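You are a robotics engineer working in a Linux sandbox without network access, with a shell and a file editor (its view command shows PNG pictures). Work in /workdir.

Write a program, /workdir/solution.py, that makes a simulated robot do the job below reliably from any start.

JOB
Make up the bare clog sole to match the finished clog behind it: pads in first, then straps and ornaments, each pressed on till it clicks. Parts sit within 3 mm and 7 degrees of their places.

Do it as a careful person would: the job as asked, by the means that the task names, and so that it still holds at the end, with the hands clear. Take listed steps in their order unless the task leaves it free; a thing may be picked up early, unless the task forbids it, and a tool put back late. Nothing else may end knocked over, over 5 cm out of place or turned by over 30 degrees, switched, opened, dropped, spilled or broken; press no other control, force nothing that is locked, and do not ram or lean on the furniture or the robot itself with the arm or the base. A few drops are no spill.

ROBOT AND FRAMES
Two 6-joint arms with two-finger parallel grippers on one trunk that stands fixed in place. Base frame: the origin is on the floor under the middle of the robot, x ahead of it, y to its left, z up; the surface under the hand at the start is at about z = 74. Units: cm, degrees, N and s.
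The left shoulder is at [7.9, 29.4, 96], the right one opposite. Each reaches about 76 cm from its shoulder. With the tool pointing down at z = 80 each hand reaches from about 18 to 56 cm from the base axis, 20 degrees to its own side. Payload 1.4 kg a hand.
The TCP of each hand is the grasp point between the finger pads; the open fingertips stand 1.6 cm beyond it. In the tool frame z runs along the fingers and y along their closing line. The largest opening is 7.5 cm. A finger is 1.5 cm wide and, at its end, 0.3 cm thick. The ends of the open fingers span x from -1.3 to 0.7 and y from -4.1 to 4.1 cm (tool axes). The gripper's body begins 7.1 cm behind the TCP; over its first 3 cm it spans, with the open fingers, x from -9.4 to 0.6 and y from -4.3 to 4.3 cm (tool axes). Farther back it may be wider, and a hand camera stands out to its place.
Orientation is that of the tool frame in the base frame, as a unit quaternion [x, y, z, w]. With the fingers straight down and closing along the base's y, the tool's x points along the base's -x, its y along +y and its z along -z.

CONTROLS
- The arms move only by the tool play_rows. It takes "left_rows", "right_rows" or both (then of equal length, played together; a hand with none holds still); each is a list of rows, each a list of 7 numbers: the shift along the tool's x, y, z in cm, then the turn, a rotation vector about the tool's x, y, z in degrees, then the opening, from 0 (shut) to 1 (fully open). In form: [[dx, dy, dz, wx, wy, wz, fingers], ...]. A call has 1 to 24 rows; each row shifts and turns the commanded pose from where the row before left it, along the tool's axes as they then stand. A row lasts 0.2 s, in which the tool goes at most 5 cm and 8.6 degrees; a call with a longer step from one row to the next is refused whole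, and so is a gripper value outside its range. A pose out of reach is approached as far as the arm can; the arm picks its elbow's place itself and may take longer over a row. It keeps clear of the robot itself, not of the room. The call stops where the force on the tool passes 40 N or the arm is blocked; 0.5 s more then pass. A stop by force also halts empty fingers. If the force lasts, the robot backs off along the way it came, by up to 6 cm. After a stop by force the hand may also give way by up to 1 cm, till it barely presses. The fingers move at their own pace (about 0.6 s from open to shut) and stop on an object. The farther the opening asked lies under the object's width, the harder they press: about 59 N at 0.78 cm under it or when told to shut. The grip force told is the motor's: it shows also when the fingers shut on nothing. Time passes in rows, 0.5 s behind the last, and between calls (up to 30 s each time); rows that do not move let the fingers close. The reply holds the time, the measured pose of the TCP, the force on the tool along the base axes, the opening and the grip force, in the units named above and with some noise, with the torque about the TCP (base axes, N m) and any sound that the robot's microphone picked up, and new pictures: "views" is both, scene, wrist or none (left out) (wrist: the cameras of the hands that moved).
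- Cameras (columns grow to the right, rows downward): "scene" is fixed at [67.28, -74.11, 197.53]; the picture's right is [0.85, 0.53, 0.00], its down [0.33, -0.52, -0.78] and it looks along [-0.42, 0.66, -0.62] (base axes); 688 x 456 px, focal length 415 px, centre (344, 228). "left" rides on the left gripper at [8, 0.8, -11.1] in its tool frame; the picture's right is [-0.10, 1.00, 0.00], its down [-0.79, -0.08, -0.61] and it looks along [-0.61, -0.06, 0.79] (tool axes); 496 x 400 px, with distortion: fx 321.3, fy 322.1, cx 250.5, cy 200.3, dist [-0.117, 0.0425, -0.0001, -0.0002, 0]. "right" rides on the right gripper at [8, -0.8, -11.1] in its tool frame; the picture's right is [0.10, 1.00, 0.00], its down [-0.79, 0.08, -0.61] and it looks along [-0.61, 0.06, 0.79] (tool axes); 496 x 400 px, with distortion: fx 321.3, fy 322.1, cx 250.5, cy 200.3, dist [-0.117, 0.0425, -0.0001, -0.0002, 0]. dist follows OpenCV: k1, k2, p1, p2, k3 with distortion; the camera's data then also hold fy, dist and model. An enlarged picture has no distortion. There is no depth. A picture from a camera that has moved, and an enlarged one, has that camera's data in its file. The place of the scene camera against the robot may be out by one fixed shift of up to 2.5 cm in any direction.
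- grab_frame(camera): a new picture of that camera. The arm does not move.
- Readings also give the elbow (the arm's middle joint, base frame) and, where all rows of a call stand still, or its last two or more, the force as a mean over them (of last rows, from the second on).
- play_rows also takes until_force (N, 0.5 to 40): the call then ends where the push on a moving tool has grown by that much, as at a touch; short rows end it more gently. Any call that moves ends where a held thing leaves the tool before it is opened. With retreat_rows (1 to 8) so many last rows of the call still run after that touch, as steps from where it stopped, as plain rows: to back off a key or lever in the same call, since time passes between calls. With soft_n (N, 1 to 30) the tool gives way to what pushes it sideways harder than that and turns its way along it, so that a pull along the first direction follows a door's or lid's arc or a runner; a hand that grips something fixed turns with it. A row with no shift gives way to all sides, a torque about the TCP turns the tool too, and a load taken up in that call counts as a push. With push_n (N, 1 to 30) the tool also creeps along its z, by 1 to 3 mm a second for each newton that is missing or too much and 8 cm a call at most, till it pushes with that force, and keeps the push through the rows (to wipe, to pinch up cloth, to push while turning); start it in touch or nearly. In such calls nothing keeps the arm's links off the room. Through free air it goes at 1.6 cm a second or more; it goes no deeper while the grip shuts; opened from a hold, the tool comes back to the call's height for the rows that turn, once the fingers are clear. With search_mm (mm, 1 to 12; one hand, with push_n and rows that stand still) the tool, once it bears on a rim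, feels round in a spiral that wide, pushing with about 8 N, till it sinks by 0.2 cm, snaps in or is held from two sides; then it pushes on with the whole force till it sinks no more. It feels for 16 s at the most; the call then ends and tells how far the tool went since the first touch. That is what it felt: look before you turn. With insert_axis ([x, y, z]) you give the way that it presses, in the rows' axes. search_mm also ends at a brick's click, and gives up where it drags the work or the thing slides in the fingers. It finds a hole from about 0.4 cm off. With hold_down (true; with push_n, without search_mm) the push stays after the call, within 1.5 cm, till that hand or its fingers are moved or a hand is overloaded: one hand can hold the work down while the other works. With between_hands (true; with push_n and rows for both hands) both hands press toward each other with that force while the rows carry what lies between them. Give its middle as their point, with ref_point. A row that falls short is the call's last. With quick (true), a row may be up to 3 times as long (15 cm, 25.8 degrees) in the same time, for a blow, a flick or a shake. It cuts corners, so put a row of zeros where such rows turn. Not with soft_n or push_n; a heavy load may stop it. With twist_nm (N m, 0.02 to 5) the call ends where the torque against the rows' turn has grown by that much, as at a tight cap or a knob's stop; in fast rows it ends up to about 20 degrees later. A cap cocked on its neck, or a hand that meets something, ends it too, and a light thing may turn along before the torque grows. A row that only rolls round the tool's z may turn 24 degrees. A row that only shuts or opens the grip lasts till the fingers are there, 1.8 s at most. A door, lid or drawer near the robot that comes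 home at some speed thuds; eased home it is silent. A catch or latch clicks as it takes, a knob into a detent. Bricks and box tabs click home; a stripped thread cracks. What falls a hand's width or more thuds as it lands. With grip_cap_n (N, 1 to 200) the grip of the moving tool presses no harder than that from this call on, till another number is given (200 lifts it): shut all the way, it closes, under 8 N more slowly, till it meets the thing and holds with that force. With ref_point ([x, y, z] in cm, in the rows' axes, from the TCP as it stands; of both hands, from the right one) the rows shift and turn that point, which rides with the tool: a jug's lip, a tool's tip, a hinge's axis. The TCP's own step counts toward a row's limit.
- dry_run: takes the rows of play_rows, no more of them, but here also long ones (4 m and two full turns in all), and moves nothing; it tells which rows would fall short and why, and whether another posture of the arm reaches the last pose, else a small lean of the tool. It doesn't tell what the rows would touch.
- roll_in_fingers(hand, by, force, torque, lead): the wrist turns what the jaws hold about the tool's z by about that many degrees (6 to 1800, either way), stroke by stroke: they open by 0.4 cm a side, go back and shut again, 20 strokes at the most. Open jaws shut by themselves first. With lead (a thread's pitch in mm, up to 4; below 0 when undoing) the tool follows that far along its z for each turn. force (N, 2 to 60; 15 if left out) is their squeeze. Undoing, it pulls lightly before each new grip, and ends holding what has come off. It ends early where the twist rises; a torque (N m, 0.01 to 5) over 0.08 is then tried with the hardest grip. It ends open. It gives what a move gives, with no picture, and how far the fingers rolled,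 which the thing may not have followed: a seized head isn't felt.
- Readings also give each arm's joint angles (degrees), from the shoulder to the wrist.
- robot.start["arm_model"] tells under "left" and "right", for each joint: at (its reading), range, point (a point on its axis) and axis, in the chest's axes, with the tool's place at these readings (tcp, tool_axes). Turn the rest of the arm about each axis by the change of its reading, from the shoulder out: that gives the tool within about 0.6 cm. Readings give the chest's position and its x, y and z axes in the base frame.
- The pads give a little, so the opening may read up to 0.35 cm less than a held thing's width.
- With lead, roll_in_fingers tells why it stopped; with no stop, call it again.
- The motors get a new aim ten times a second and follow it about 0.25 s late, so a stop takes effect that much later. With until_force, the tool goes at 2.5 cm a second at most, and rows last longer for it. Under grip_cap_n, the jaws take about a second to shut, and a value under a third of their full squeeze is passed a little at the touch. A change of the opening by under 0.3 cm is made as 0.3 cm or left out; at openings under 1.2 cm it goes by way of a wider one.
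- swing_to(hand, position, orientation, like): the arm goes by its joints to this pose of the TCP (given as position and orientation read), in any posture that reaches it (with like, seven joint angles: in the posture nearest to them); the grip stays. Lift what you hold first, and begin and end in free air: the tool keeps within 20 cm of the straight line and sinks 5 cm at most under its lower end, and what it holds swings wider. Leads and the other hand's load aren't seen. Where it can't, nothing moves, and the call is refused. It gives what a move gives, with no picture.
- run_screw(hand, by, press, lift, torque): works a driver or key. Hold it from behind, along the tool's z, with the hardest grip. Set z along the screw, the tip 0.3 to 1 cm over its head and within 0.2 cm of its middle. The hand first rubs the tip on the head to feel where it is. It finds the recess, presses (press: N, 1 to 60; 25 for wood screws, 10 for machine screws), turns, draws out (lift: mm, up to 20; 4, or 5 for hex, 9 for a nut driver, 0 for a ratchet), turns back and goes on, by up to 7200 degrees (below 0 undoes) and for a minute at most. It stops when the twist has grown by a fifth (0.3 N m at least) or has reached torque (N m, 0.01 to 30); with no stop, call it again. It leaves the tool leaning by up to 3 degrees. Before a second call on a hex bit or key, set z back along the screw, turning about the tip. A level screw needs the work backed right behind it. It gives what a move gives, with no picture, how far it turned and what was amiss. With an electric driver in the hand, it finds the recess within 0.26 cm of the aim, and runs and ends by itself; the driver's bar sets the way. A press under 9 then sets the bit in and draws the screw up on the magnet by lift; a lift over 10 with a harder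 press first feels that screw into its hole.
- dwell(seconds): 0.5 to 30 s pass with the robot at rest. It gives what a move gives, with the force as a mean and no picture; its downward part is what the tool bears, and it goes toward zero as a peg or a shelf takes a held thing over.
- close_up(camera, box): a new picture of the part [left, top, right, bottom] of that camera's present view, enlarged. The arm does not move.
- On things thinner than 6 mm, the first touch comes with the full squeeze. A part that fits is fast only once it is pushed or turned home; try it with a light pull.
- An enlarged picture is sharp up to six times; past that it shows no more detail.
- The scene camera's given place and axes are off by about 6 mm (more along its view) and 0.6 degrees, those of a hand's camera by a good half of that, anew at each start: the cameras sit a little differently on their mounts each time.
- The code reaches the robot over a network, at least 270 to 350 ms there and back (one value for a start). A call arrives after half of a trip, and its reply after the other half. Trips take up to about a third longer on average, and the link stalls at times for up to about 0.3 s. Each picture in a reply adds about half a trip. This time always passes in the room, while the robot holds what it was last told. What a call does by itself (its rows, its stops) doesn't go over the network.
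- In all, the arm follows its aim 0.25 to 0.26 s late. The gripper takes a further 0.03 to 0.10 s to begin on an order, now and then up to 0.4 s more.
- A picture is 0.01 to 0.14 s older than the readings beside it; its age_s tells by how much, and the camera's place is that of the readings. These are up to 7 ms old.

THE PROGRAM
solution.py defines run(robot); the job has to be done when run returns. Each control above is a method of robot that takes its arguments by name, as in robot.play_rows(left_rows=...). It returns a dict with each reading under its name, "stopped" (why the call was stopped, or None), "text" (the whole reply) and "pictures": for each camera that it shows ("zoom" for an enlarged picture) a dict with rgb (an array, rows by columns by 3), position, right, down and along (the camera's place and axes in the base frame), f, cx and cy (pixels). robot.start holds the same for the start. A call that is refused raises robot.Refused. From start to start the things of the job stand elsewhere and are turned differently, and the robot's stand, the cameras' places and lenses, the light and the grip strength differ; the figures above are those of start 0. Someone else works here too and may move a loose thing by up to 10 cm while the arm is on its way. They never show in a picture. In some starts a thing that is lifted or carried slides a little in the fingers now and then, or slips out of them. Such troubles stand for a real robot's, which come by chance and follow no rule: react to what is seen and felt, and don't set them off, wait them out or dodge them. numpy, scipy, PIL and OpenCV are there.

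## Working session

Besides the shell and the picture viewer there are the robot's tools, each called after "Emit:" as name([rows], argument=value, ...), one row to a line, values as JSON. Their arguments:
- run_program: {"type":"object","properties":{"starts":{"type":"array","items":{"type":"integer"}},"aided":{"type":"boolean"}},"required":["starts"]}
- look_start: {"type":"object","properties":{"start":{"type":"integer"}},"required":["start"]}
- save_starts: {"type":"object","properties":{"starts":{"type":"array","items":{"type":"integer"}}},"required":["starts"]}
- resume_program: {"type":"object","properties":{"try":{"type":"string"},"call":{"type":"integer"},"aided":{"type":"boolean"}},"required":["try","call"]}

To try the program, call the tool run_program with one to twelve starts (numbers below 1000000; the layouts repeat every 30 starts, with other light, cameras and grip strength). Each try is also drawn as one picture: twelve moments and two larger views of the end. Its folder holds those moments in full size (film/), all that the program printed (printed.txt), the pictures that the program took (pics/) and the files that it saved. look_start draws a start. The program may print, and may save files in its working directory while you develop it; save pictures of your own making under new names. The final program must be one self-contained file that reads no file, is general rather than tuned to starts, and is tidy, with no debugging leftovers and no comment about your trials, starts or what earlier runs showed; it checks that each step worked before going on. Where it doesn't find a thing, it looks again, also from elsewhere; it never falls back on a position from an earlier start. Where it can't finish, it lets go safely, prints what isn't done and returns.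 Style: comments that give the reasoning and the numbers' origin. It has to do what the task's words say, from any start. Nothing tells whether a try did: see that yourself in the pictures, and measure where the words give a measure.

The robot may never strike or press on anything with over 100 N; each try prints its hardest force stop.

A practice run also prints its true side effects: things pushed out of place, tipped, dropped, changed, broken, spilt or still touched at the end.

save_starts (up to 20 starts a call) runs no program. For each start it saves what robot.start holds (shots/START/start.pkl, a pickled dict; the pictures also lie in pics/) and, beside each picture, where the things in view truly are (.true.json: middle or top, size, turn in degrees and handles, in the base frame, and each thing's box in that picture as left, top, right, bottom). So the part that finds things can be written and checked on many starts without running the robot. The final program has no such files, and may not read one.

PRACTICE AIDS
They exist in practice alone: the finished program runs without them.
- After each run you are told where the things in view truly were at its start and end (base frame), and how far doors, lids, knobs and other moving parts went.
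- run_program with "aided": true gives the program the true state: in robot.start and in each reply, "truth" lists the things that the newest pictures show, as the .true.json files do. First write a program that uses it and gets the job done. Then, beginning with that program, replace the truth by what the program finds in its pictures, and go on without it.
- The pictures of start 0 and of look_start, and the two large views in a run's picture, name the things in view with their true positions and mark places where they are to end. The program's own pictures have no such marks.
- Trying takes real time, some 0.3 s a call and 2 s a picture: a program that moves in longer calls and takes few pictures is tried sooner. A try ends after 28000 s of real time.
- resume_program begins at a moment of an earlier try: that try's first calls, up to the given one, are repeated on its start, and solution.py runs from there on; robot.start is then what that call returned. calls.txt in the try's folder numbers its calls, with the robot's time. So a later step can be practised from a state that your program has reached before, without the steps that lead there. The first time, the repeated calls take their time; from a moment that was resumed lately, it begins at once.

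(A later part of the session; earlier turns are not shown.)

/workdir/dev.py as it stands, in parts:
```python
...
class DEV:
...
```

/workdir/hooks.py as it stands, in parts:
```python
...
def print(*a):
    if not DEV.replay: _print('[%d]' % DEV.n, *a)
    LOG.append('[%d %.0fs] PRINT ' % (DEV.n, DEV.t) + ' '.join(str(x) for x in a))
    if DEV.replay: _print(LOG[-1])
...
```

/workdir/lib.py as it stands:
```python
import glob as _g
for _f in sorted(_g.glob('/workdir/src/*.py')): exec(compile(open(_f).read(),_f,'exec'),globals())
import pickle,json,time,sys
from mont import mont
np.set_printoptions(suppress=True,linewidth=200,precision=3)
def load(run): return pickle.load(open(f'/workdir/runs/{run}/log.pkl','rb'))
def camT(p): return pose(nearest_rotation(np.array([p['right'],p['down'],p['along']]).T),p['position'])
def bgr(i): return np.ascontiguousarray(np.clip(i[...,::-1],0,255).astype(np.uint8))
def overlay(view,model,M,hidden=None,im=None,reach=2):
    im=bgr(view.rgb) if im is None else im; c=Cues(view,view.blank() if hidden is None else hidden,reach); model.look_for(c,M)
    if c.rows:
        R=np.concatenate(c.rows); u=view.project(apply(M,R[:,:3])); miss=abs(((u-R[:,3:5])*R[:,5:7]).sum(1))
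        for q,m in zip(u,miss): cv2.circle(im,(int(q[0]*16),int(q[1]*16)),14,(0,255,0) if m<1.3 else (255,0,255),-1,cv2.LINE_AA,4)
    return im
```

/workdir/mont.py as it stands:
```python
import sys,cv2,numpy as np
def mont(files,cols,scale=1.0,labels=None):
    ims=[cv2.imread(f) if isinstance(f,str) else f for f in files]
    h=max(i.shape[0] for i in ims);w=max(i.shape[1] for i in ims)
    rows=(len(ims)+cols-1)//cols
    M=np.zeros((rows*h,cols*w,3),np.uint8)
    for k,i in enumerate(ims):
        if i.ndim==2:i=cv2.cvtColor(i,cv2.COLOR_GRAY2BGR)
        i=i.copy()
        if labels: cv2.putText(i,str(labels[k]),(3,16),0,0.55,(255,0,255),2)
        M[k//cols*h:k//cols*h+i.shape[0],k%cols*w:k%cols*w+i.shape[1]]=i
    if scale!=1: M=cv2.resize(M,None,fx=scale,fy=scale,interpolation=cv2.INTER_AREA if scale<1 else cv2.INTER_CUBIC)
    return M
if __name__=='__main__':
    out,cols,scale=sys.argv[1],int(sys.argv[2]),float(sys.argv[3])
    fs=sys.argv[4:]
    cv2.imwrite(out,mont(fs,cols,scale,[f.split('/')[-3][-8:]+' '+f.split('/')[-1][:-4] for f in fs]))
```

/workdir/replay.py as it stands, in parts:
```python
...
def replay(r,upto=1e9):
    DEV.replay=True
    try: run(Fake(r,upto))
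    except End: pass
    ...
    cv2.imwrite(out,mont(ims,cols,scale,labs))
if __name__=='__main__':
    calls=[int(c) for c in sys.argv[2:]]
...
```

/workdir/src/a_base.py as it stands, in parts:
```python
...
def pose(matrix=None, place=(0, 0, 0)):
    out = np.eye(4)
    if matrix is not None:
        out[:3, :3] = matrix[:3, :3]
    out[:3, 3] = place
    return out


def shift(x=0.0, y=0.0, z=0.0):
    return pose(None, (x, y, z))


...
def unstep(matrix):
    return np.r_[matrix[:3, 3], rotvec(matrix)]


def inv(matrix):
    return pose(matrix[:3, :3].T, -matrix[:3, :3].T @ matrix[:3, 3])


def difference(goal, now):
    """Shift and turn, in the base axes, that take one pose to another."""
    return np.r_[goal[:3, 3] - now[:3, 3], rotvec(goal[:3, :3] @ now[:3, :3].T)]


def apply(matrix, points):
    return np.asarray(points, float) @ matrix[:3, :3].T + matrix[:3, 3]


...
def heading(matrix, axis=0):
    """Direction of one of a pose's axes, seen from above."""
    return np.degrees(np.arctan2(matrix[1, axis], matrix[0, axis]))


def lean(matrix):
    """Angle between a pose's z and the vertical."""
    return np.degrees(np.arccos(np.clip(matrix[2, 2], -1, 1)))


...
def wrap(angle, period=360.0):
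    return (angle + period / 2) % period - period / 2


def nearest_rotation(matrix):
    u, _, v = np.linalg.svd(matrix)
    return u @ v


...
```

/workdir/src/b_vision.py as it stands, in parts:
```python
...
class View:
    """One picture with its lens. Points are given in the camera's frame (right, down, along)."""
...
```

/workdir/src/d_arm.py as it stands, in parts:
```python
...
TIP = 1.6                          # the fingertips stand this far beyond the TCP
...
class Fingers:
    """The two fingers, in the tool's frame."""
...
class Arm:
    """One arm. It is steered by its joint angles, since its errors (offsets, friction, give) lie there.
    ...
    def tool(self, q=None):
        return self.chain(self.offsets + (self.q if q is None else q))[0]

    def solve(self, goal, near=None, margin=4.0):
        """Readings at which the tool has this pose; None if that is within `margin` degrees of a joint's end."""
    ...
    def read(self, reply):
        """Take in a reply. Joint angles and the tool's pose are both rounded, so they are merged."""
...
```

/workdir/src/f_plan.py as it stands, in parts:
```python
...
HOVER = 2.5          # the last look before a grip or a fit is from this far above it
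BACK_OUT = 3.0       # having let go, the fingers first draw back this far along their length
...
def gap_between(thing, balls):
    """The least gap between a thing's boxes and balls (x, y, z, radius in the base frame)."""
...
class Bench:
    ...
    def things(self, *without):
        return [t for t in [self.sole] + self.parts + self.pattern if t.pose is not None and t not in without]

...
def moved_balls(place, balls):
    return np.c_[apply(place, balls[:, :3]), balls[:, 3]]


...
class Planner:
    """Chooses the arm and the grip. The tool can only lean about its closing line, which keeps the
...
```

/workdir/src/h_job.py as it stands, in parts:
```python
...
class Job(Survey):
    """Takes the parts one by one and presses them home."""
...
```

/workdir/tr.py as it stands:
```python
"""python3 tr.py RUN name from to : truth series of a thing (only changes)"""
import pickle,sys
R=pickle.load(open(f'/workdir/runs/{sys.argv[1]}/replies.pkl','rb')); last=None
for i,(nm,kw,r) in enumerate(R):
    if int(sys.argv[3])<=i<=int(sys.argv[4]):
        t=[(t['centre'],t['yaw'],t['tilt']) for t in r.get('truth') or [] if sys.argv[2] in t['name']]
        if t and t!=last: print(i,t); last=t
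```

View /workdir/v/a.png

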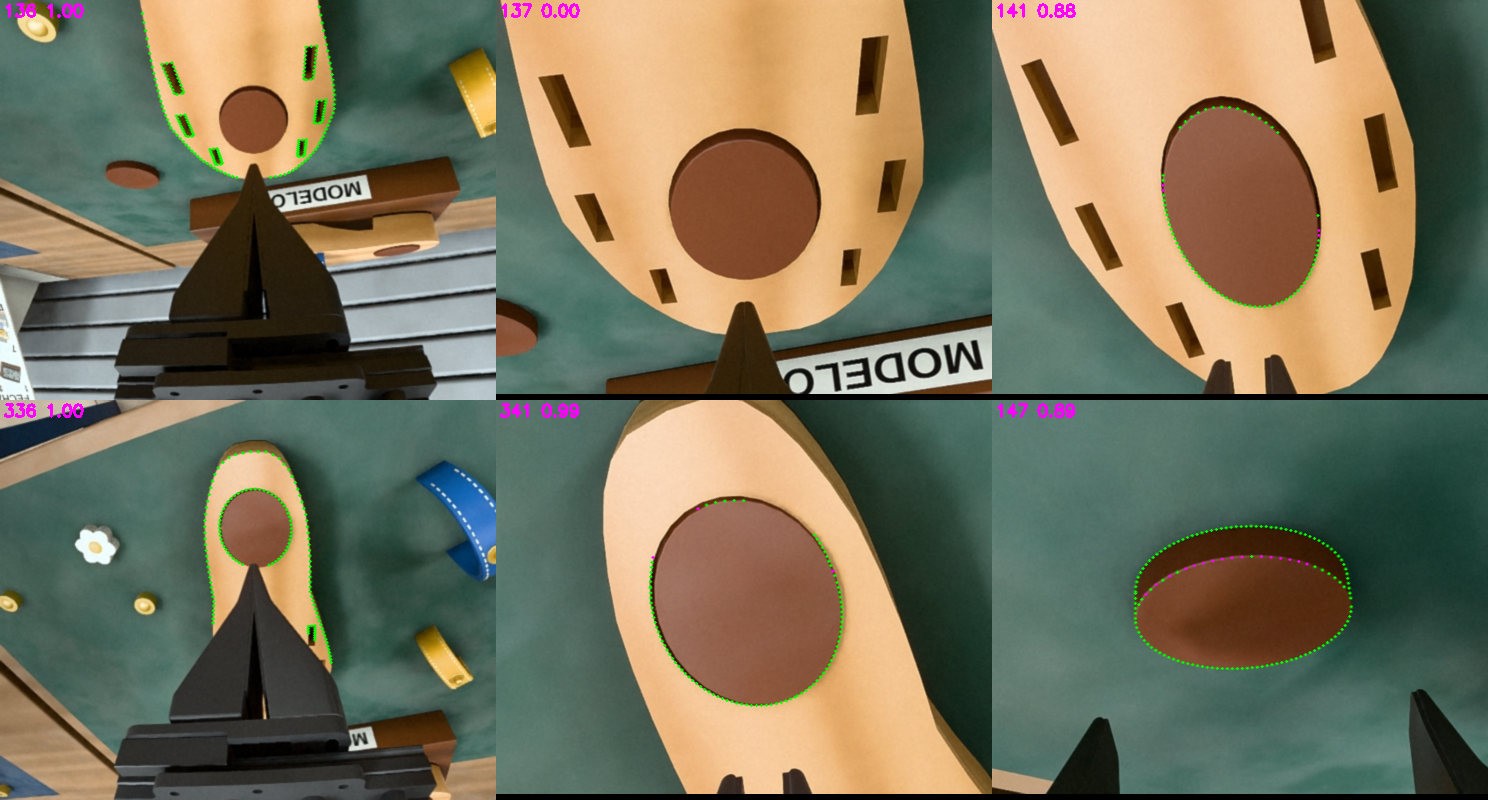

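```bash
cd /workdir && cat > t30.py <<'EOF'
exec(open('/workdir/lib.py').read())
import pickle,sys
np.set_printoptions(suppress=True,precision=2,linewidth=200)
for run in sys.argv[1:]:
    R=pickle.load(open(f'runs/{run}/replies.pkl','rb'))
    class Rb: start=R[0][2]
    arms={s:Arm(Rb,s) for s in('left','right')}
    out=[]
    for i,(nm,kw,r) in enumerate(R[1:],1):
        if nm=='play_rows':
            a=arms['left' if 'left_rows' in kw else 'right']; a.read(r)
            told=pose(Rotation.from_quat(r[a.side+'_orientation']).as_matrix(), r[a.side+'_position']); a.told=told
        else:
            a=arms[kw['camera']]; p=list(r['pictures'].values())[0]
            if nm=='grab_frame':
                cam=pose(nearest_rotation(np.transpose([p['right'],p['down'],p['along']])),p['position'])
                d=difference(cam@inv(a.given_mount),a.told); out.append((np.linalg.norm(d[:3]),i,d))
    if run==sys.argv[1]: print([k for k in R[144][2] if k!='pictures'], list(R[143][2]['pictures'].values())[0].keys() if R[143][2]['pictures'] else '')
    print(run,np.percentile([o[0] for o in out],[50,75,90,97,100]))
    for o in sorted(out,key=lambda o:-o[0])[:5]: print('  ',o[1],o[2])
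    print([ (o[1],o[2]) for o in out if 140<o[1]<150])
EOF
python3 t30.py 020_start0 020_start2; python3 - <<'EOF'
import pickle
R=pickle.load(open('/workdir/runs/020_start0/replies.pkl','rb'))
for i in range(145,167):
    r=R[i][2]
    if R[i][0]=='play_rows': print(i,r['left_position'],r['left_wrist_force'],r['left_joint angles'],r['left_grip_width'])
EOF
```

```text
['stopped', 'text', '3.06 times; it has an f, cx and cy of its own', 'truth'] dict_keys(['position', 'right', 'down', 'along', 'f', 'cx', 'cy', 'fy', 'dist', 'model', 'age_s', 'rgb'])
020_start0 [0.06 0.09 0.12 0.16 0.31]
   165 [ 0.13 -0.08  0.27 -0.25 -0.4  -0.01]
   65 [ 0.07  0.11 -0.14  0.08  0.12 -0.01]
   84 [ 0.11 -0.03  0.13 -0.08 -0.13 -0.05]
   216 [ 0.13  0.11 -0.   -0.03  0.02  0.15]
   527 [ 0.11  0.12  0.01  0.01 -0.02  0.06]
[(143, array([ 0.03,  0.02,  0.  , -0.02,  0.07,  0.  ])), (146, array([-0.01,  0.03, -0.01, -0.11,  0.03,  0.08]))]
020_start2 [0.08 0.1  0.12 0.18 0.47]
   86 [-0.28 -0.2  -0.32  0.09  0.31 -0.26]
   546 [-0.    0.13 -0.22  0.52 -0.04 -0.02]
   298 [-0.1  -0.01 -0.17  0.1   0.27 -0.14]
   330 [-0.07 -0.18 -0.01 -0.13 -0.07 -0.03]
   497 [-0.1   0.02 -0.16  0.12  0.25 -0.04]
[]
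145 [58.58, -1.38, 78.94] [-6.3, 3.6, 0.5] [30.4, 79.4, 0.0, 21.8, 49.5, 84.4, -15.1] 6.63
148 [58.36, -1.34, 76.61] [-5.4, 3.0, 0.4] [30.2, 79.7, 0.0, 26.2, 45.4, 83.0, -16.7] 6.63
149 [58.53, -1.44, 76.41] [-7.8, 4.2, 0.8] [30.2, 80.7, 0.0, 24.7, 45.6, 83.0, -16.7] 6.63
150 [58.58, -1.4, 76.45] [-1.0, -0.8, 0.8] [30.1, 80.7, 0.0, 24.6, 45.6, 83.0, -16.8] 6.63
151 [58.56, -1.33, 76.09] [5.5, -3.5, 1.8] [30.1, 80.0, 0.0, 27.0, 44.0, 82.9, -16.8] 6.63
152 [58.42, -1.23, 76.24] [-4.7, 3.2, 0.4] [30.1, 80.3, 0.0, 26.0, 45.2, 82.9, -17.1] 6.63
153 [58.59, -1.37, 76.34] [5.1, -3.5, -1.3] [30.1, 80.6, 0.0, 25.2, 45.3, 83.0, -17.1] 6.63
154 [58.48, -1.23, 76.06] [0.3, 0.0, 0.4] [30.1, 80.7, 0.0, 25.5, 45.3, 83.0, -17.1] 6.63
155 [58.49, -1.22, 76.06] [-0.9, 0.6, 0.4] [30.0, 80.7, 0.0, 25.5, 45.3, 83.0, -17.1] 6.63
156 [58.49, -1.18, 76.07] [4.9, -3.9, 0.4] [30.0, 79.7, 0.0, 27.6, 44.0, 83.0, -16.9] 6.63
157 [58.56, -1.24, 76.58] [-3.8, 1.5, -0.3] [30.0, 79.8, 0.0, 26.3, 45.0, 83.0, -16.9] 6.63
158 [58.64, -1.22, 76.6] [-5.7, 2.5, 0.5] [30.0, 79.9, 0.0, 25.9, 45.1, 83.2, -16.6] 6.63
159 [58.7, -1.23, 76.55] [4.0, -1.6, -0.1] [30.1, 81.5, 0.0, 22.8, 46.8, 83.4, -16.7] 6.63
160 [58.58, -1.21, 76.1] [4.2, -1.8, 2.6] [30.1, 80.8, 0.0, 25.2, 45.2, 83.4, -16.6] 6.63
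161 [58.58, -1.19, 76.08] [0.1, 0.1, 1.1] [30.0, 80.1, 0.0, 26.7, 44.3, 83.3, -16.7] 6.63
162 [58.6, -1.19, 76.14] [5.7, -4.1, 0.2] [30.0, 79.8, 0.0, 27.3, 43.9, 83.3, -16.7] 6.63
163 [58.51, -1.2, 76.08] [2.0, -0.6, -0.2] [30.0, 79.6, 0.0, 27.8, 43.7, 83.1, -16.7] 4.85
164 [58.16, -1.05, 77.89] [-5.8, 3.0, 0.0] [30.1, 80.0, 0.0, 22.5, 49.8, 83.1, -17.1] 4.85
```

```bash
cd /workdir && cat > sm.sh <<'EOF'
#!/bin/sh
# short summary of runs
for r in "$@"; do echo "== $r"; grep -E "calib|PATTERN|MOVE|PRINT|IN |PRESS|MEASURE|GONE|EXC|missing|TEXT" runs/$r/log.txt | grep -v "heard: snap" | sed -E 's/ [0-9]+s\]/]/; s/scores.*vs/vs/; s/ornament//; s/ +/ /g' | cut -c1-150; done
EOF
chmod +x sm.sh; ./sm.sh 020_start2 | grep -v -E "MEASURE|PRESS"; grep -h -E "MEASURE|PRESS|PATTERN" runs/020_start[23]/log.txt | sed -E 's/^\[[0-9]+ [0-9]+s\] //' | tr '\n' ';'; echo; sed -n '/^\[5[0-9][0-9] .*MOVE brass/,/^\[545 /p' runs/020_start2/log.txt | cut -c1-170 | head -20; python3 tr.py 020_start2 brass 505 545
```

```text
== 020_start2
[38] calib miss 0.10 n 14 vs truth [0.73 0.29 0. ] yaw -94.5/-95.0 tilt 0
[42] PATTERN [68.27 15.91 81.47] -91.7 [('bra', 'blu', 0.0), ('bra', 'yel', 0.0), ('flo', 'red', -27.9)]
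[60] MOVE long pad [40.74 -3.4 ] lean 1 left tilt 1 width 4.0 home
[97] IN long pad steps 10
[130] MOVE round pad [47.57 -5.78] lean 1 left tilt 23 width 5.0 home
[171] IN round pad steps 10
[200] MOVE yellow strap [54.05 31.96] lean 90 left tilt 0 width 0.4 to [44. 24.] lean 90
[240] MOVE yellow strap [44.1 23.97] lean 90 right tilt 46 width 0.4 to [32. 0.] lean 6
[275] MOVE yellow strap [32.07 0.25] lean 0 left tilt 16 width 2.0 home
[308] IN yellow strap steps 9
[327] MOVE red strap [44.99 41.24] lean 89 left tilt 1 width 0.4 to [32. 24.] lean 90
[356] MOVE red strap [32.02 24.09] lean 90 right tilt 46 width 0.4 to [32. 0.] lean 6
[392] MOVE red strap [31.86 0.16] lean 0 left tilt 8 width 2.0 home
[417] PRINT The red strap: the way down is no longer free.
[430] MOVE red strap [40.24 23.97] lean 0 left tilt 16 width 2.0 home
[462] IN red strap steps 10
[478] MOVE blue strap [35.79 36.41] lean 1 left tilt 8 width 2.0 home
[507] IN blue strap steps 9
[522] MOVE brass [ 30.36 -11.32] lean 1 left tilt 17 width 1.7 home
[535] TEXT stopped in row 3 (left hand): the held thing left the tool; the commanded pose is now the measured one
[535] PRINT The brass : it slipped out of the fingers.
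[540] MOVE brass [ 29.6 -11.15] lean 0 left tilt 0 width 1.7 home
[657] PRINT The brass : it didn't go into its hole.
[670] MOVE brass [36.01 11.89] lean 0 left tilt 8 width 1.7 home
[719] IN brass steps 16
[728] MOVE flower [39.7 5.91] lean 0 left tilt 0 width 2.7 home
[768] IN flower steps 11
[776] MOVE brass [41.44 15.79] lean 0 left tilt 0 width 1.7 home
[832] IN brass steps 32
[845] PRINT The clog is made up.
PATTERN [68.27 15.91 81.47] -91.7 [('bra', 'blu', 0.0), ('bra', 'yel', 0.0), ('flo', 'red', -27.9)];PRESS [6, 9, 13, 14, 19, 21, 23, 2] no click ;MEASURE long pad None score 0.00;MEASURE long pad [0.11 0.88] score 0.90;PRESS [5, 8, 9, 14, 18, 22, 24, 3] no click ;MEASURE round pad None score 0.00;MEASURE round pad [0.06 0.93] score 0.90;PRESS [6, 10, 12, 15, 19, 3] CLICK ;MEASURE yellow strap [0.09 0.73] score 0.96;PRESS [6, 9, 12, 14, 17, 1] CLICK ;MEASURE red strap [0.07 0.4 ] score 0.92;PRESS [6, 6, 11, 14, 16, 2] CLICK ;MEASURE blue strap [0.07 0.75] score 0.96;PRESS [7, 8, 10, 0] CLICK ;MEASURE brass ornament [0.04 0.85] score 0.85;PRESS [6, 10, 0] CLICK ;MEASURE flower ornament [0.06 0.21] score 0.96;PRESS [9, 8, 1] CLICK ;MEASURE brass ornament [0.06 0.22] score 0.92;PATTERN [73.6  15.66 81.48] -92.0 [('bra', 'blu', 0.0), ('bra', 'yel', 0.0), ('flo', 'red', -28.3)];PRESS [7, 9, 11, 15, 16, 19, 23, 2] no click ;MEASURE long pad None score 0.00;MEASURE long pad [0.14 1.  ] score 0.99;PRESS [7, 9, 12, 14, 18, 20, 24, 1] no click ;MEASURE round pad None score 0.00;MEASURE round pad [0.06 1.89] score 0.88;PRESS [6, 10, 11, 15, 2] CLICK ;MEASURE yellow strap [0.09 0.83] score 0.98;PRESS [4, 8, 9, 13, 17, 1] CLICK ;MEASURE red strap [0.05 0.44] score 0.98;PRESS [6, 9, 11, 15, 0] CLICK ;MEASURE blue strap [0.05 0.79] score 0.98;PRESS [6, 9, 13, 3] CLICK ;MEASURE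 brass ornament [0.09 0.66] score 0.75;PRESS [-2] CLICK ;MEASURE flower ornament [0.06 0.26] score 0.94;PRESS [8, 11, 12, 4] CLICK ;MEASURE brass ornament [0.14 0.44] score 0.75;
[522 700s] MOVE brass ornament [ 30.36 -11.32] lean 1 left tilt 17 width 1.7 home
[525 706s]   confirm brass ornament [ 30.31 -11.32  74.28] lean 1 vs truth [ 0.52 -0.03  0.68] yaw 34.9/-75.0 tilt 0
[528 708s]   confirm brass ornament [ 29.96 -11.06  74.77] lean 1 vs truth [0.3  0.   0.79] yaw 34.1/-75.0 tilt 0
[535 719s]    TEXT stopped in row 3 (left hand): the held thing left the tool; the commanded pose is now the measured one
[535 719s] PRINT The brass ornament: it slipped out of the fingers.
[540 728s]   confirm brass ornament [ 29.66 -11.15  74.01] lean 0 vs truth [0.3  0.05 0.25] yaw 11.6/-71.0 tilt 0
[540 728s] MOVE brass ornament [ 29.6  -11.15] lean 0 left tilt 0 width 1.7 home
[544 738s]   confirm brass ornament [ 29.68 -11.41  74.33] lean 1 vs truth [ 0.45 -0.13  0.76] yaw 14.3/-71.0 tilt 0
[547 741s]   confirm brass ornament [ 29.73 -11.35  74.89] lean 1 vs truth [ 0.46 -0.16  1.02] yaw 14.6/-71.0 tilt 0
[565 761s]   held gap 1.50 [ 0.21  0.02  0.02 -0.05 -0.06  0.03] score 0.78 vs truth [0.45 0.05 0.89] yaw 11.8/-65.0 tilt 1
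[570 770s]   held gap 1.50 [ 0.2   0.03  0.05 -0.08  0.29  0.02] score 0.43 vs truth [0.56 0.06 0.35] yaw -154.6/129.0 tilt 1
[570 770s]   sole [52.37 14.48 77.49] -94.9 score 0.97 vs truth [0.57 0.27 0.09] yaw -94.9/-95.0 tilt 0
[572 773s]   sole [52.38 14.45 77.46] -94.9 score 0.96 vs truth [0.58 0.24 0.06] yaw -94.9/-95.0 tilt 0
[575 775s]   held gap 1.50 [ 0.2   0.03  0.04 -0.06  0.11  0.03] score 0.78 vs truth [ 0.5  -0.01  0.32] yaw -154.8/129.0 tilt 1
[575 775s]   sole [52.37 14.44 77.48] -94.9 score 0.95 vs truth [0.57 0.23 0.08] yaw -94.9/-95.0 tilt 0
[575 775s]     off [-0.12 -0.01  1.2   0.    0.21  0.1 ] load 0.6
[576 777s]     off [-0.02 -0.09  0.88 -0.16  0.06  0.08] load 0.5
[577 778s]     off [-0.06 -0.04  0.89 -0.04  0.17  0.08] load 0.0
[578 779s]     off [-0.04  0.1   0.81  0.14  0.33 -0.05] load -0.4
[579 780s]     off [ 0.03  0.13  0.81  0.26  0.15 -0.15] load 2.3
505 [([41.0, 15.6, 74.4], -118.0, 0), ([29.7, -11.1, 74.4], -75.0, 0)]
534 [([41.0, 15.6, 74.4], -118.0, 0), ([29.6, -11.1, 74.5], -75.0, 0)]
535 [([41.0, 15.6, 74.4], -118.0, 0), ([29.3, -11.2, 74.4], -71.0, 0)]
```

```bash
cd /workdir && cat > t31.py <<'EOF'
import sys,io,contextlib
exec(open('/workdir/replay.py').read().split("if __name__")[0])
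OUT=[]
old=Arm.touch_down
def td(arm,far):
    n0=DEV.n; r=old(arm,far)
    if arm.part is None:
        tips=apply(arm.tool(),[(x,0,TIP) for x in (0.6,-0.8)])
        zs=[(round(d[arm.side+'_position'][2]-DEV.replies[DEV.n][2][arm.side+'_position'][2],2),d[arm.side+'_wrist_force'][2]) for nm,_,d in DEV.replies[n0:DEV.n+1] if nm=='play_rows']
        OUT.append(('tilt %.0f tip above pad top %.2f'%(180-lean(arm.tool()),tips[:,2].min()-DEV.job.bench.sole.pose[2,3]-0.2),zs))
    return r
Arm.touch_down=td
for r in sys.argv[1:]:
    DEV.replies=[]
    with contextlib.redirect_stdout(io.StringIO()): replay(r,410 if r.endswith('0') else 200)
for o in OUT: print(*o)
EOF
python3 t31.py 020_start0 020_start2 020_start3; grep -h -A1 -E "held gap (1\.[4-6]|2\.[56])" runs/020_start[23]/log.txt | grep -E "held|sole" | sed -E 's/ +/ /g' | awk '/held/{h=$0} /sole/{print h; print "      ",$0}' | sed -E 's/yaw.*//' | awk 'int((NR-1)/2)%3==0' | cut -c1-130
```

```text
[200 274s] PRINT tilt 29 tip above pad top 0.03 [(0.65, 1.2), (0.63, 0.6), (0.58, 0.4), (0.47, 1.1), (0.5, 0.7), (0.45, 0.5), (0.17, 0.3), (0.06, 2.2), (0.03, 0.6), (0.05, 1.1), (0.0, 2.5), (0.0, 4.7)]
[200 274s] PRINT tilt 1 tip above pad top 0.01 [(0.72, 2.1), (0.59, 1.0), (0.46, 1.1), (0.33, 1.1), (0.18, 0.9), (0.04, 1.8), (0.0, 4.4)]
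[200 274s] PRINT tilt 8 tip above pad top -0.01 [(0.72, 2.1), (0.59, 1.0), (0.31, 0.6), (0.12, 0.6), (0.06, 1.6), (0.0, 3.5)]
[200 274s] PRINT tilt 1 tip above pad top -0.05 [(0.89, 0.8), (0.7, 1.9), (0.46, 0.6), (0.42, 1.0), (0.32, 0.5), (0.07, 1.0), (0.03, 1.1), (0.03, 2.1), (0.0, 3.1)]
[200 274s] PRINT tilt 23 tip above pad top 0.06 [(0.7, 0.8), (0.64, 0.2), (0.58, 1.2), (0.55, 0.2), (0.36, 0.7), (0.36, 1.5), (0.25, 0.9), (0.14, 1.2), (0.0, 2.2), (0.0, 3.2)]
[200 274s] PRINT tilt 7 tip above pad top -0.02 [(0.69, 0.4), (0.54, 0.2), (0.28, 0.9), (0.03, 1.4), (0.0, 3.8)]
[570 770s] held gap 1.50 [ 0.2 0.03 0.05 -0.08 0.29 0.02] score 0.43 vs truth [0.56 0.06 0.35] 
       [570 770s] sole [52.37 14.48 77.49] -94.9 score 0.97 vs truth [0.57 0.27 0.09] 
[589 788s] held gap 1.50 [ 0.2 0.03 0.04 -0.01 0.07 0.04] score 0.78 vs truth [0.54 0.06 0.3 ] 
       [589 788s] sole [52.38 14.45 77.46] -94.8 score 0.95 vs truth [0.58 0.25 0.06] 
[610 808s] held gap 1.50 [0.2 0.03 0.05 0.02 0.08 0.04] score 0.80 vs truth [0.57 0.06 0.36] 
       [610 808s] sole [52.43 14.54 77.44] -94.8 score 0.98 vs truth [0.63 0.33 0.04] 
[631 828s] held gap 1.50 [0.2 0.03 0.05 0.05 0.09 0.04] score 0.80 vs truth [0.56 0.13 0.3 ] 
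       [631 828s] sole [52.4 14.61 77.4 ] -94.8 score 0.98 vs truth [0.6 0.41 0. ] 
[652 847s] held gap 1.50 [0.2 0.03 0.05 0.03 0.13 0.05] score 0.80 vs truth [0.51 0.15 0.32] 
       [652 847s] sole [52.44 14.63 77.42] -94.6 score 0.97 vs truth [0.63 0.42 0.02] 
[712 919s] held gap 1.52 [-0.06 0.02 -0.03 -0.03 0.52 0.09] score 0.80 vs truth [0.5 0.06 0.32] 
       [712 919s] sole [52.38 14.46 77.42] -94.8 score 0.96 vs truth [0.57 0.24 0.02] 
[759 977s] held gap 2.65 [ 0.03 0.02 -0.09 0.18 -0.3 0.03] score 0.72 vs truth [0.5 0.16 0.16] 
       [759 977s] sole [52.42 14.52 77.48] -94.9 score 0.96 vs truth [0.61 0.31 0.08] 
[802 1029s] held gap 1.63 [-0.03 0.02 0.04 -0.17 0.63 -0.03] score 0.41 vs truth [0.59 0.2 0.23] 
       [802 1029s] sole [52.39 14.5 77.47] -94.8 score 0.94 vs truth [0.58 0.29 0.07] 
[823 1048s] held gap 1.63 [-0.05 0.02 0.05 -0.09 1.21 -0. ] score 0.47 vs truth [0.56 0.16 0.21] 
       [823 1048s] sole [52.38 14.49 77.44] -94.9 score 0.94 vs truth [0.57 0.28 0.04] 
[431 526s] held gap 1.54 [ 0.08 0.01 -0.05 0.45 -0.33 -0.39] score 0.84 vs truth [0.85 0.01 0.26] 
       [431 526s] sole [50.78 17.83 77.41] -83.1 score 0.86 vs truth [0.98 0.01 0.01] 
[452 544s] held gap 1.52 [ 0.07 0.01 -0.05 0.63 -0.29 -0.53] score 0.85 vs truth [ 0.91 -0.06 0.31] 
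       [452 544s] sole [50.83 17.66 77.4 ] -83.1 score 0.90 vs truth [ 1.03 -0.16 -0. ] 
[495 594s] held gap 2.63 [-0.04 -0. 0.01 0.82 -1.3 -0.24] score 0.66 vs truth [ 0.85 -0.05 0.06] 
       [495 594s] sole [50.73 17.9 77.42] -82.7 score 0.93 vs truth [0.93 0.19 0.02] 
[533 636s] held gap 1.64 [ 0.06 -0. -0.04 -0.07 -0.31 -0.01] score 0.27 vs truth [0.89 0.08 0.28] 
       [533 636s] sole [50.8 17.87 77.41] -82.7 score 0.95 vs truth [0.99 0.17 0.01] 
[554 656s] held gap 1.64 [ 0.02 -0.01 -0. -0.07 0.1 -0.09] score 0.27 vs truth [0.96 0.1 0.26] 
       [554 656s] sole [50.85 17.93 77.41] -82.7 score 0.95 vs truth [0.95 0.23 0.01] 
[575 675s] held gap 1.64 [ 0.02 -0.02 0.01 -0.18 0.11 -0.2 ] score 0.27 vs truth [0.94 0.05 0.22] 
       [575 675s] sole [50.86 17.88 77.43] -82.7 score 0.98 vs truth [0.96 0.18 0.03] 
```

```bash
cd /workdir && cat > t32.py <<'EOF'
import sys,io,contextlib
exec(open('/workdir/replay.py').read().split("if __name__")[0])
ims=[];labs=[]
old=Job.see_held
WANT={}
def sh(s,arm,shot,spread):
    old(s,arm,shot,spread)
    if DEV.n in WANT:
        v=View(list(DEV.replies[-1][2]['pictures'].values())[0]); im=bgr(v.rgb)
        overlay(v,arm.part,inv(arm.mount)@arm.held,None,im); ims.append(im[40:360,70:430]); labs.append(DEV.n)
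Job.see_held=sh
for r,w in (('020_start0',(576,592,705,714)),('020_start2',(565,802)),('020_start3',(431,533))):
    DEV.replies=[]; WANT=w
    with contextlib.redirect_stdout(io.StringIO()): replay(r,max(w)+1)
cv2.imwrite('v/a.png',mont(ims,4,1.1,labs))
EOF
python3 t32.py; grep -n "def overlay" -A14 lib.py
```

```text
9:def overlay(view,model,M,hidden=None,im=None,reach=2):
10-    im=bgr(view.rgb) if im is None else im; c=Cues(view,view.blank() if hidden is None else hidden,reach); model.look_for(c,M)
11-    if c.rows:
12-        R=np.concatenate(c.rows); u=view.project(apply(M,R[:,:3])); miss=abs(((u-R[:,3:5])*R[:,5:7]).sum(1))
13-        for q,m in zip(u,miss): cv2.circle(im,(int(q[0]*16),int(q[1]*16)),14,(0,255,0) if m<1.3 else (255,0,255),-1,cv2.LINE_AA,4)
14-    return im
```

View /workdir/v/a.png

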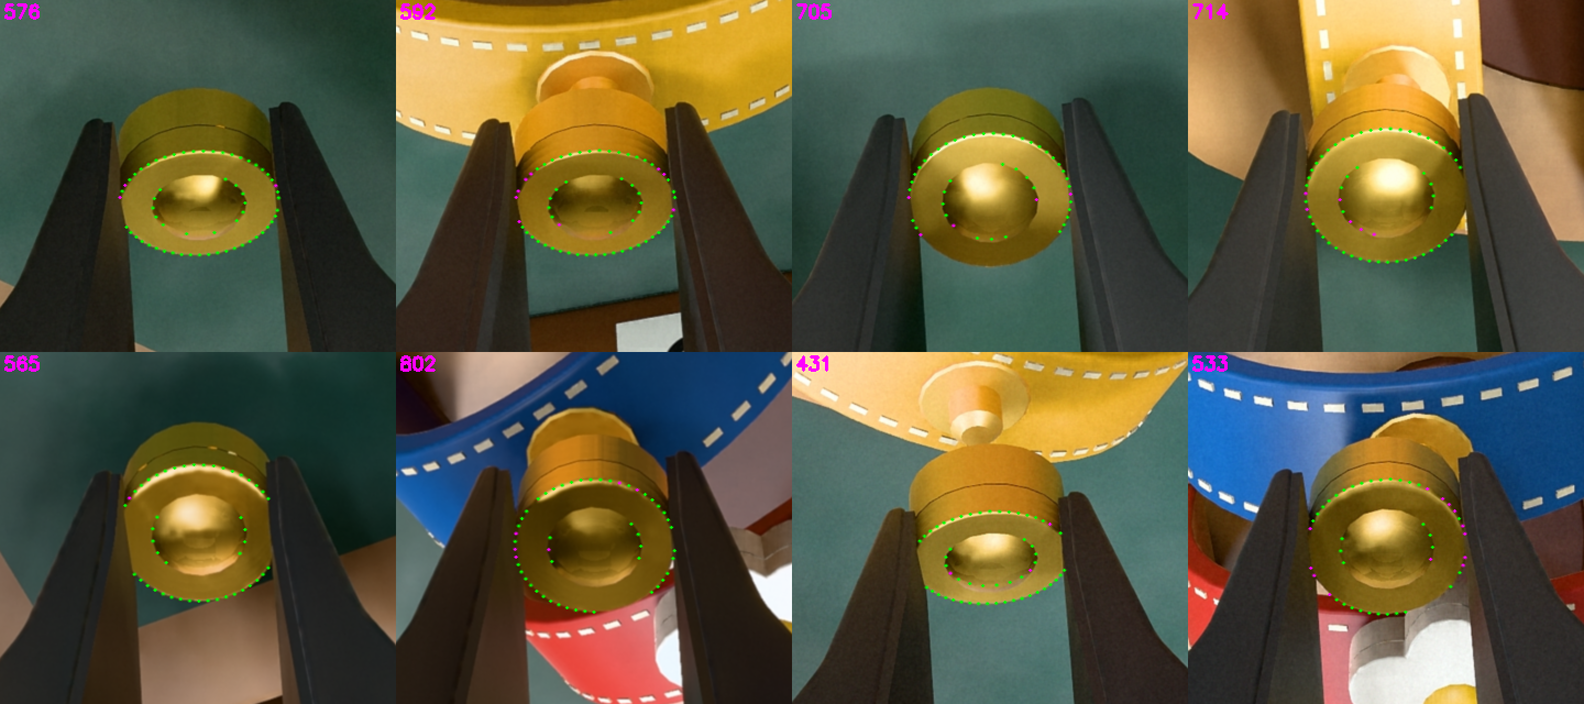

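```bash
cd /workdir && cat > t33.py <<'EOF'
import sys,io,contextlib
exec(open('/workdir/replay.py').read().split("if __name__")[0])
ims=[];labs=[]
for r in sys.argv[1:]:
    DEV.replies=[]; DEV.fits=[]
    with contextlib.redirect_stdout(io.StringIO()): replay(r,43)
    F=[f for f in DEV.fits if f[0]==42 and isinstance(f[1],Ornament)]; C=[f for f in DEV.fits if f[0]==42 and isinstance(f[1],Sole)][-1]
    print(r,[(round(f[3].merit,2),round(f[3].score,2),round(float(wrap(heading(inv(C[3].place)@f[3].place),60)))) for f in F])
    f=max(F,key=lambda f:f[3].merit); im=overlay(f[2].view,f[1],f[3].pose); overlay(f[2].view,C[1],C[3].pose,None,im); ims.append(im); labs.append(r)
cv2.imwrite('v/a.png',mont(ims,3,1.1,labs))
EOF
python3 t33.py 020_start0 020_start2 020_start3
```

```text
[43 75s] PRINT 020_start0 [(np.float64(0.0), 0.0, -3), (np.float64(0.0), 0.38, 17), (np.float64(0.0), 0.0, -21), (np.float64(0.35), 0.43, 13), (np.float64(0.28), 0.35, 30), (np.float64(0.0), 0.0, -21), (np.float64(0.0), 0.22, 1), (np.float64(0.0), 0.32, 12), (np.float64(0.0), 0.32, -21)]
[43 79s] PRINT 020_start2 [(np.float64(0.0), 0.28, -1), (np.float64(0.0), 0.26, 21), (np.float64(0.0), 0.24, -27), (np.float64(0.17), 0.23, -8), (np.float64(0.62), 0.74, -28), (np.float64(0.65), 0.76, -28), (np.float64(0.0), 0.24, 0), (np.float64(0.0), 0.25, 17), (np.float64(0.0), 0.23, -23)]
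[43 78s] PRINT 020_start3 [(np.float64(0.0), 0.36, -6), (np.float64(0.0), 0.41, -28), (np.float64(0.0), 0.33, -21), (np.float64(0.18), 0.25, 2), (np.float64(0.55), 0.68, -28), (np.float64(0.54), 0.67, -28), (np.float64(0.0), 0.3, 9), (np.float64(0.02), 0.38, 17), (np.float64(0.0), 0.43, -9)]
```

View /workdir/v/a.png

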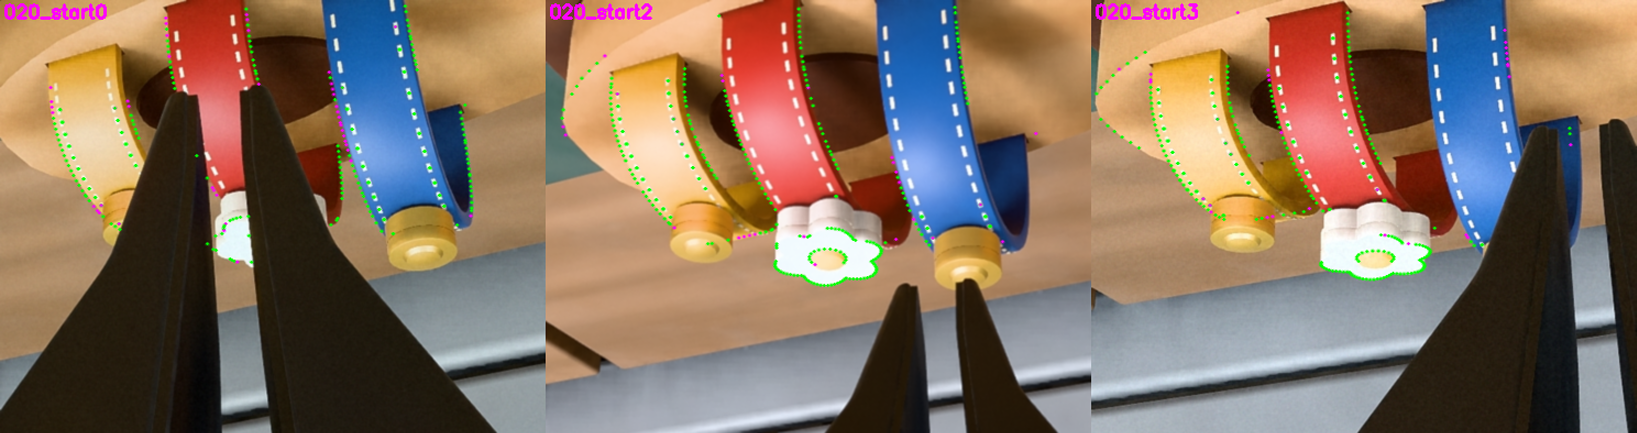

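```bash
cd /workdir && cat > t34.py <<'EOF'
import sys,io,contextlib
exec(open('/workdir/replay.py').read().split("if __name__")[0])
OUT=[]
old=Planner.cost
def cost(s,arm,part,place,grasp,slack=False):
    c=old(s,arm,part,place,grasp,slack)
    if slack and c==np.inf:
        tool=place@grasp.tool; q=arm.solve(tool,None,1.0); backed=tool@shift(z=-BACK_OUT)
        balls=np.vstack([moved_balls(at,Fingers(grasp.opening).balls) for at in (tool,backed)])
        OUT.append((DEV.n,part.name,q,[arm.solve(at,q,1.0) for at in (shift(z=HOVER)@tool,backed)],[(getattr(t,'name',type(t).__name__),round(float(gap_between(t,balls)),2)) for t in s.bench.things(part)+s.bench.robot if gap_between(t,balls)<1],grasp.opening,tool[:3,3],heading(tool,1)))
    return c
Planner.cost=cost
with contextlib.redirect_stdout(io.StringIO()): replay(sys.argv[1],int(sys.argv[2]))
for o in OUT: print(*o)
EOF
python3 t34.py 020_start2 420; sed -n '/^\[392 /,/^\[417 /p' runs/020_start2/log.txt | cut -c1-160
```

```text
[420 585s] PRINT 417 red strap [23.36 68.79 31.54 74.79 93.05 23.08] [None, array([23.51, 69.33, 23.64, 82.16, 93.07, 23.22])] [('yellow strap', 0.69)] 3.5300000000000002 [51.92  9.49 82.81] 85.35417923628974
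[392 541s] MOVE red strap [31.86  0.16] lean 0 left tilt 8 width 2.0 home
[398 555s]   confirm red strap [31.87 -0.14 74.1 ] lean 1 vs truth [0.35 0.   0.24] yaw 149.8/-30.0 tilt 0
[401 557s]   confirm red strap [32.01 -0.16 74.35] lean 1 vs truth [ 0.4  -0.07  0.28] yaw 149.7/-30.0 tilt 0
[413 571s]   held gap 1.93 [ 0.23  0.01 -0.03  0.34 -1.14 -0.3 ] score 0.99 vs truth [ 0.47 -0.05  0.32] yaw 150.3/-30.0 tilt 1
[417 578s]   held gap 1.93 [ 0.22  0.    0.    0.4  -1.23 -0.27] score 0.90 vs truth [0.61 0.19 0.13] yaw -94.6/85.0 tilt 8
```

```bash
cd /workdir && cat > t30.py <<'EOF'
exec(open('/workdir/lib.py').read())
import pickle,sys
np.set_printoptions(suppress=True,precision=3,linewidth=200)
for run in sys.argv[1:]:
    R=pickle.load(open(f'runs/{run}/replies.pkl','rb'))
    class Rb: start=R[0][2]
    arms={s:Arm(Rb,s) for s in('left','right')}
    out=[];z=[]
    for i,(nm,kw,r) in enumerate(R[1:],1):
        if nm=='play_rows':
            a=arms['left' if 'left_rows' in kw else 'right']; a.read(r)
            a.told=pose(Rotation.from_quat(r[a.side+'_orientation']).as_matrix(), r[a.side+'_position'])
        else:
            a=arms[kw['camera']]; p=list(r['pictures'].values())[0]
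            cam=pose(nearest_rotation(np.transpose([p['right'],p['down'],p['along']])),p['position'])
            if a.side=='left':
                if nm=='grab_frame': out.append(unstep(inv(a.told)@cam@inv(a.given_mount))); a.cam=cam
                else: z.append(unstep(a.given_mount@inv(a.cam)@cam@inv(a.given_mount)))
    print(run,p['position'],p['right'],'\n frame-vs-reply mean',np.mean(out,0),'mad',1.48*np.median(abs(out-np.median(out,0)),0),'\n zoom-vs-frame',np.mean(z,0),1.48*np.median(np.abs(z),0))
EOF
python3 t30.py 020_start0 020_start2
```

```text
020_start0 [38.79 14.59 98.03] [0.283 0.958 0.053] 
 frame-vs-reply mean [ 0.035  0.022 -0.008 -0.003  0.002 -0.015] mad [0.033 0.038 0.021 0.056 0.057 0.059] 
 zoom-vs-frame [-0.    -0.     0.001 -0.     0.    -0.   ] [0.002 0.001 0.001 0.003 0.006 0.003]
020_start2 [56.62 20.79 98.14] [ 0.813 -0.582 -0.029] 
 frame-vs-reply mean [0.033 0.02  0.055 0.016 0.115 0.007] mad [0.05  0.031 0.031 0.107 0.089 0.067] 
 zoom-vs-frame [-0.     0.    -0.001 -0.001  0.001  0.   ] [0.001 0.002 0.001 0.004 0.006 0.003]
```

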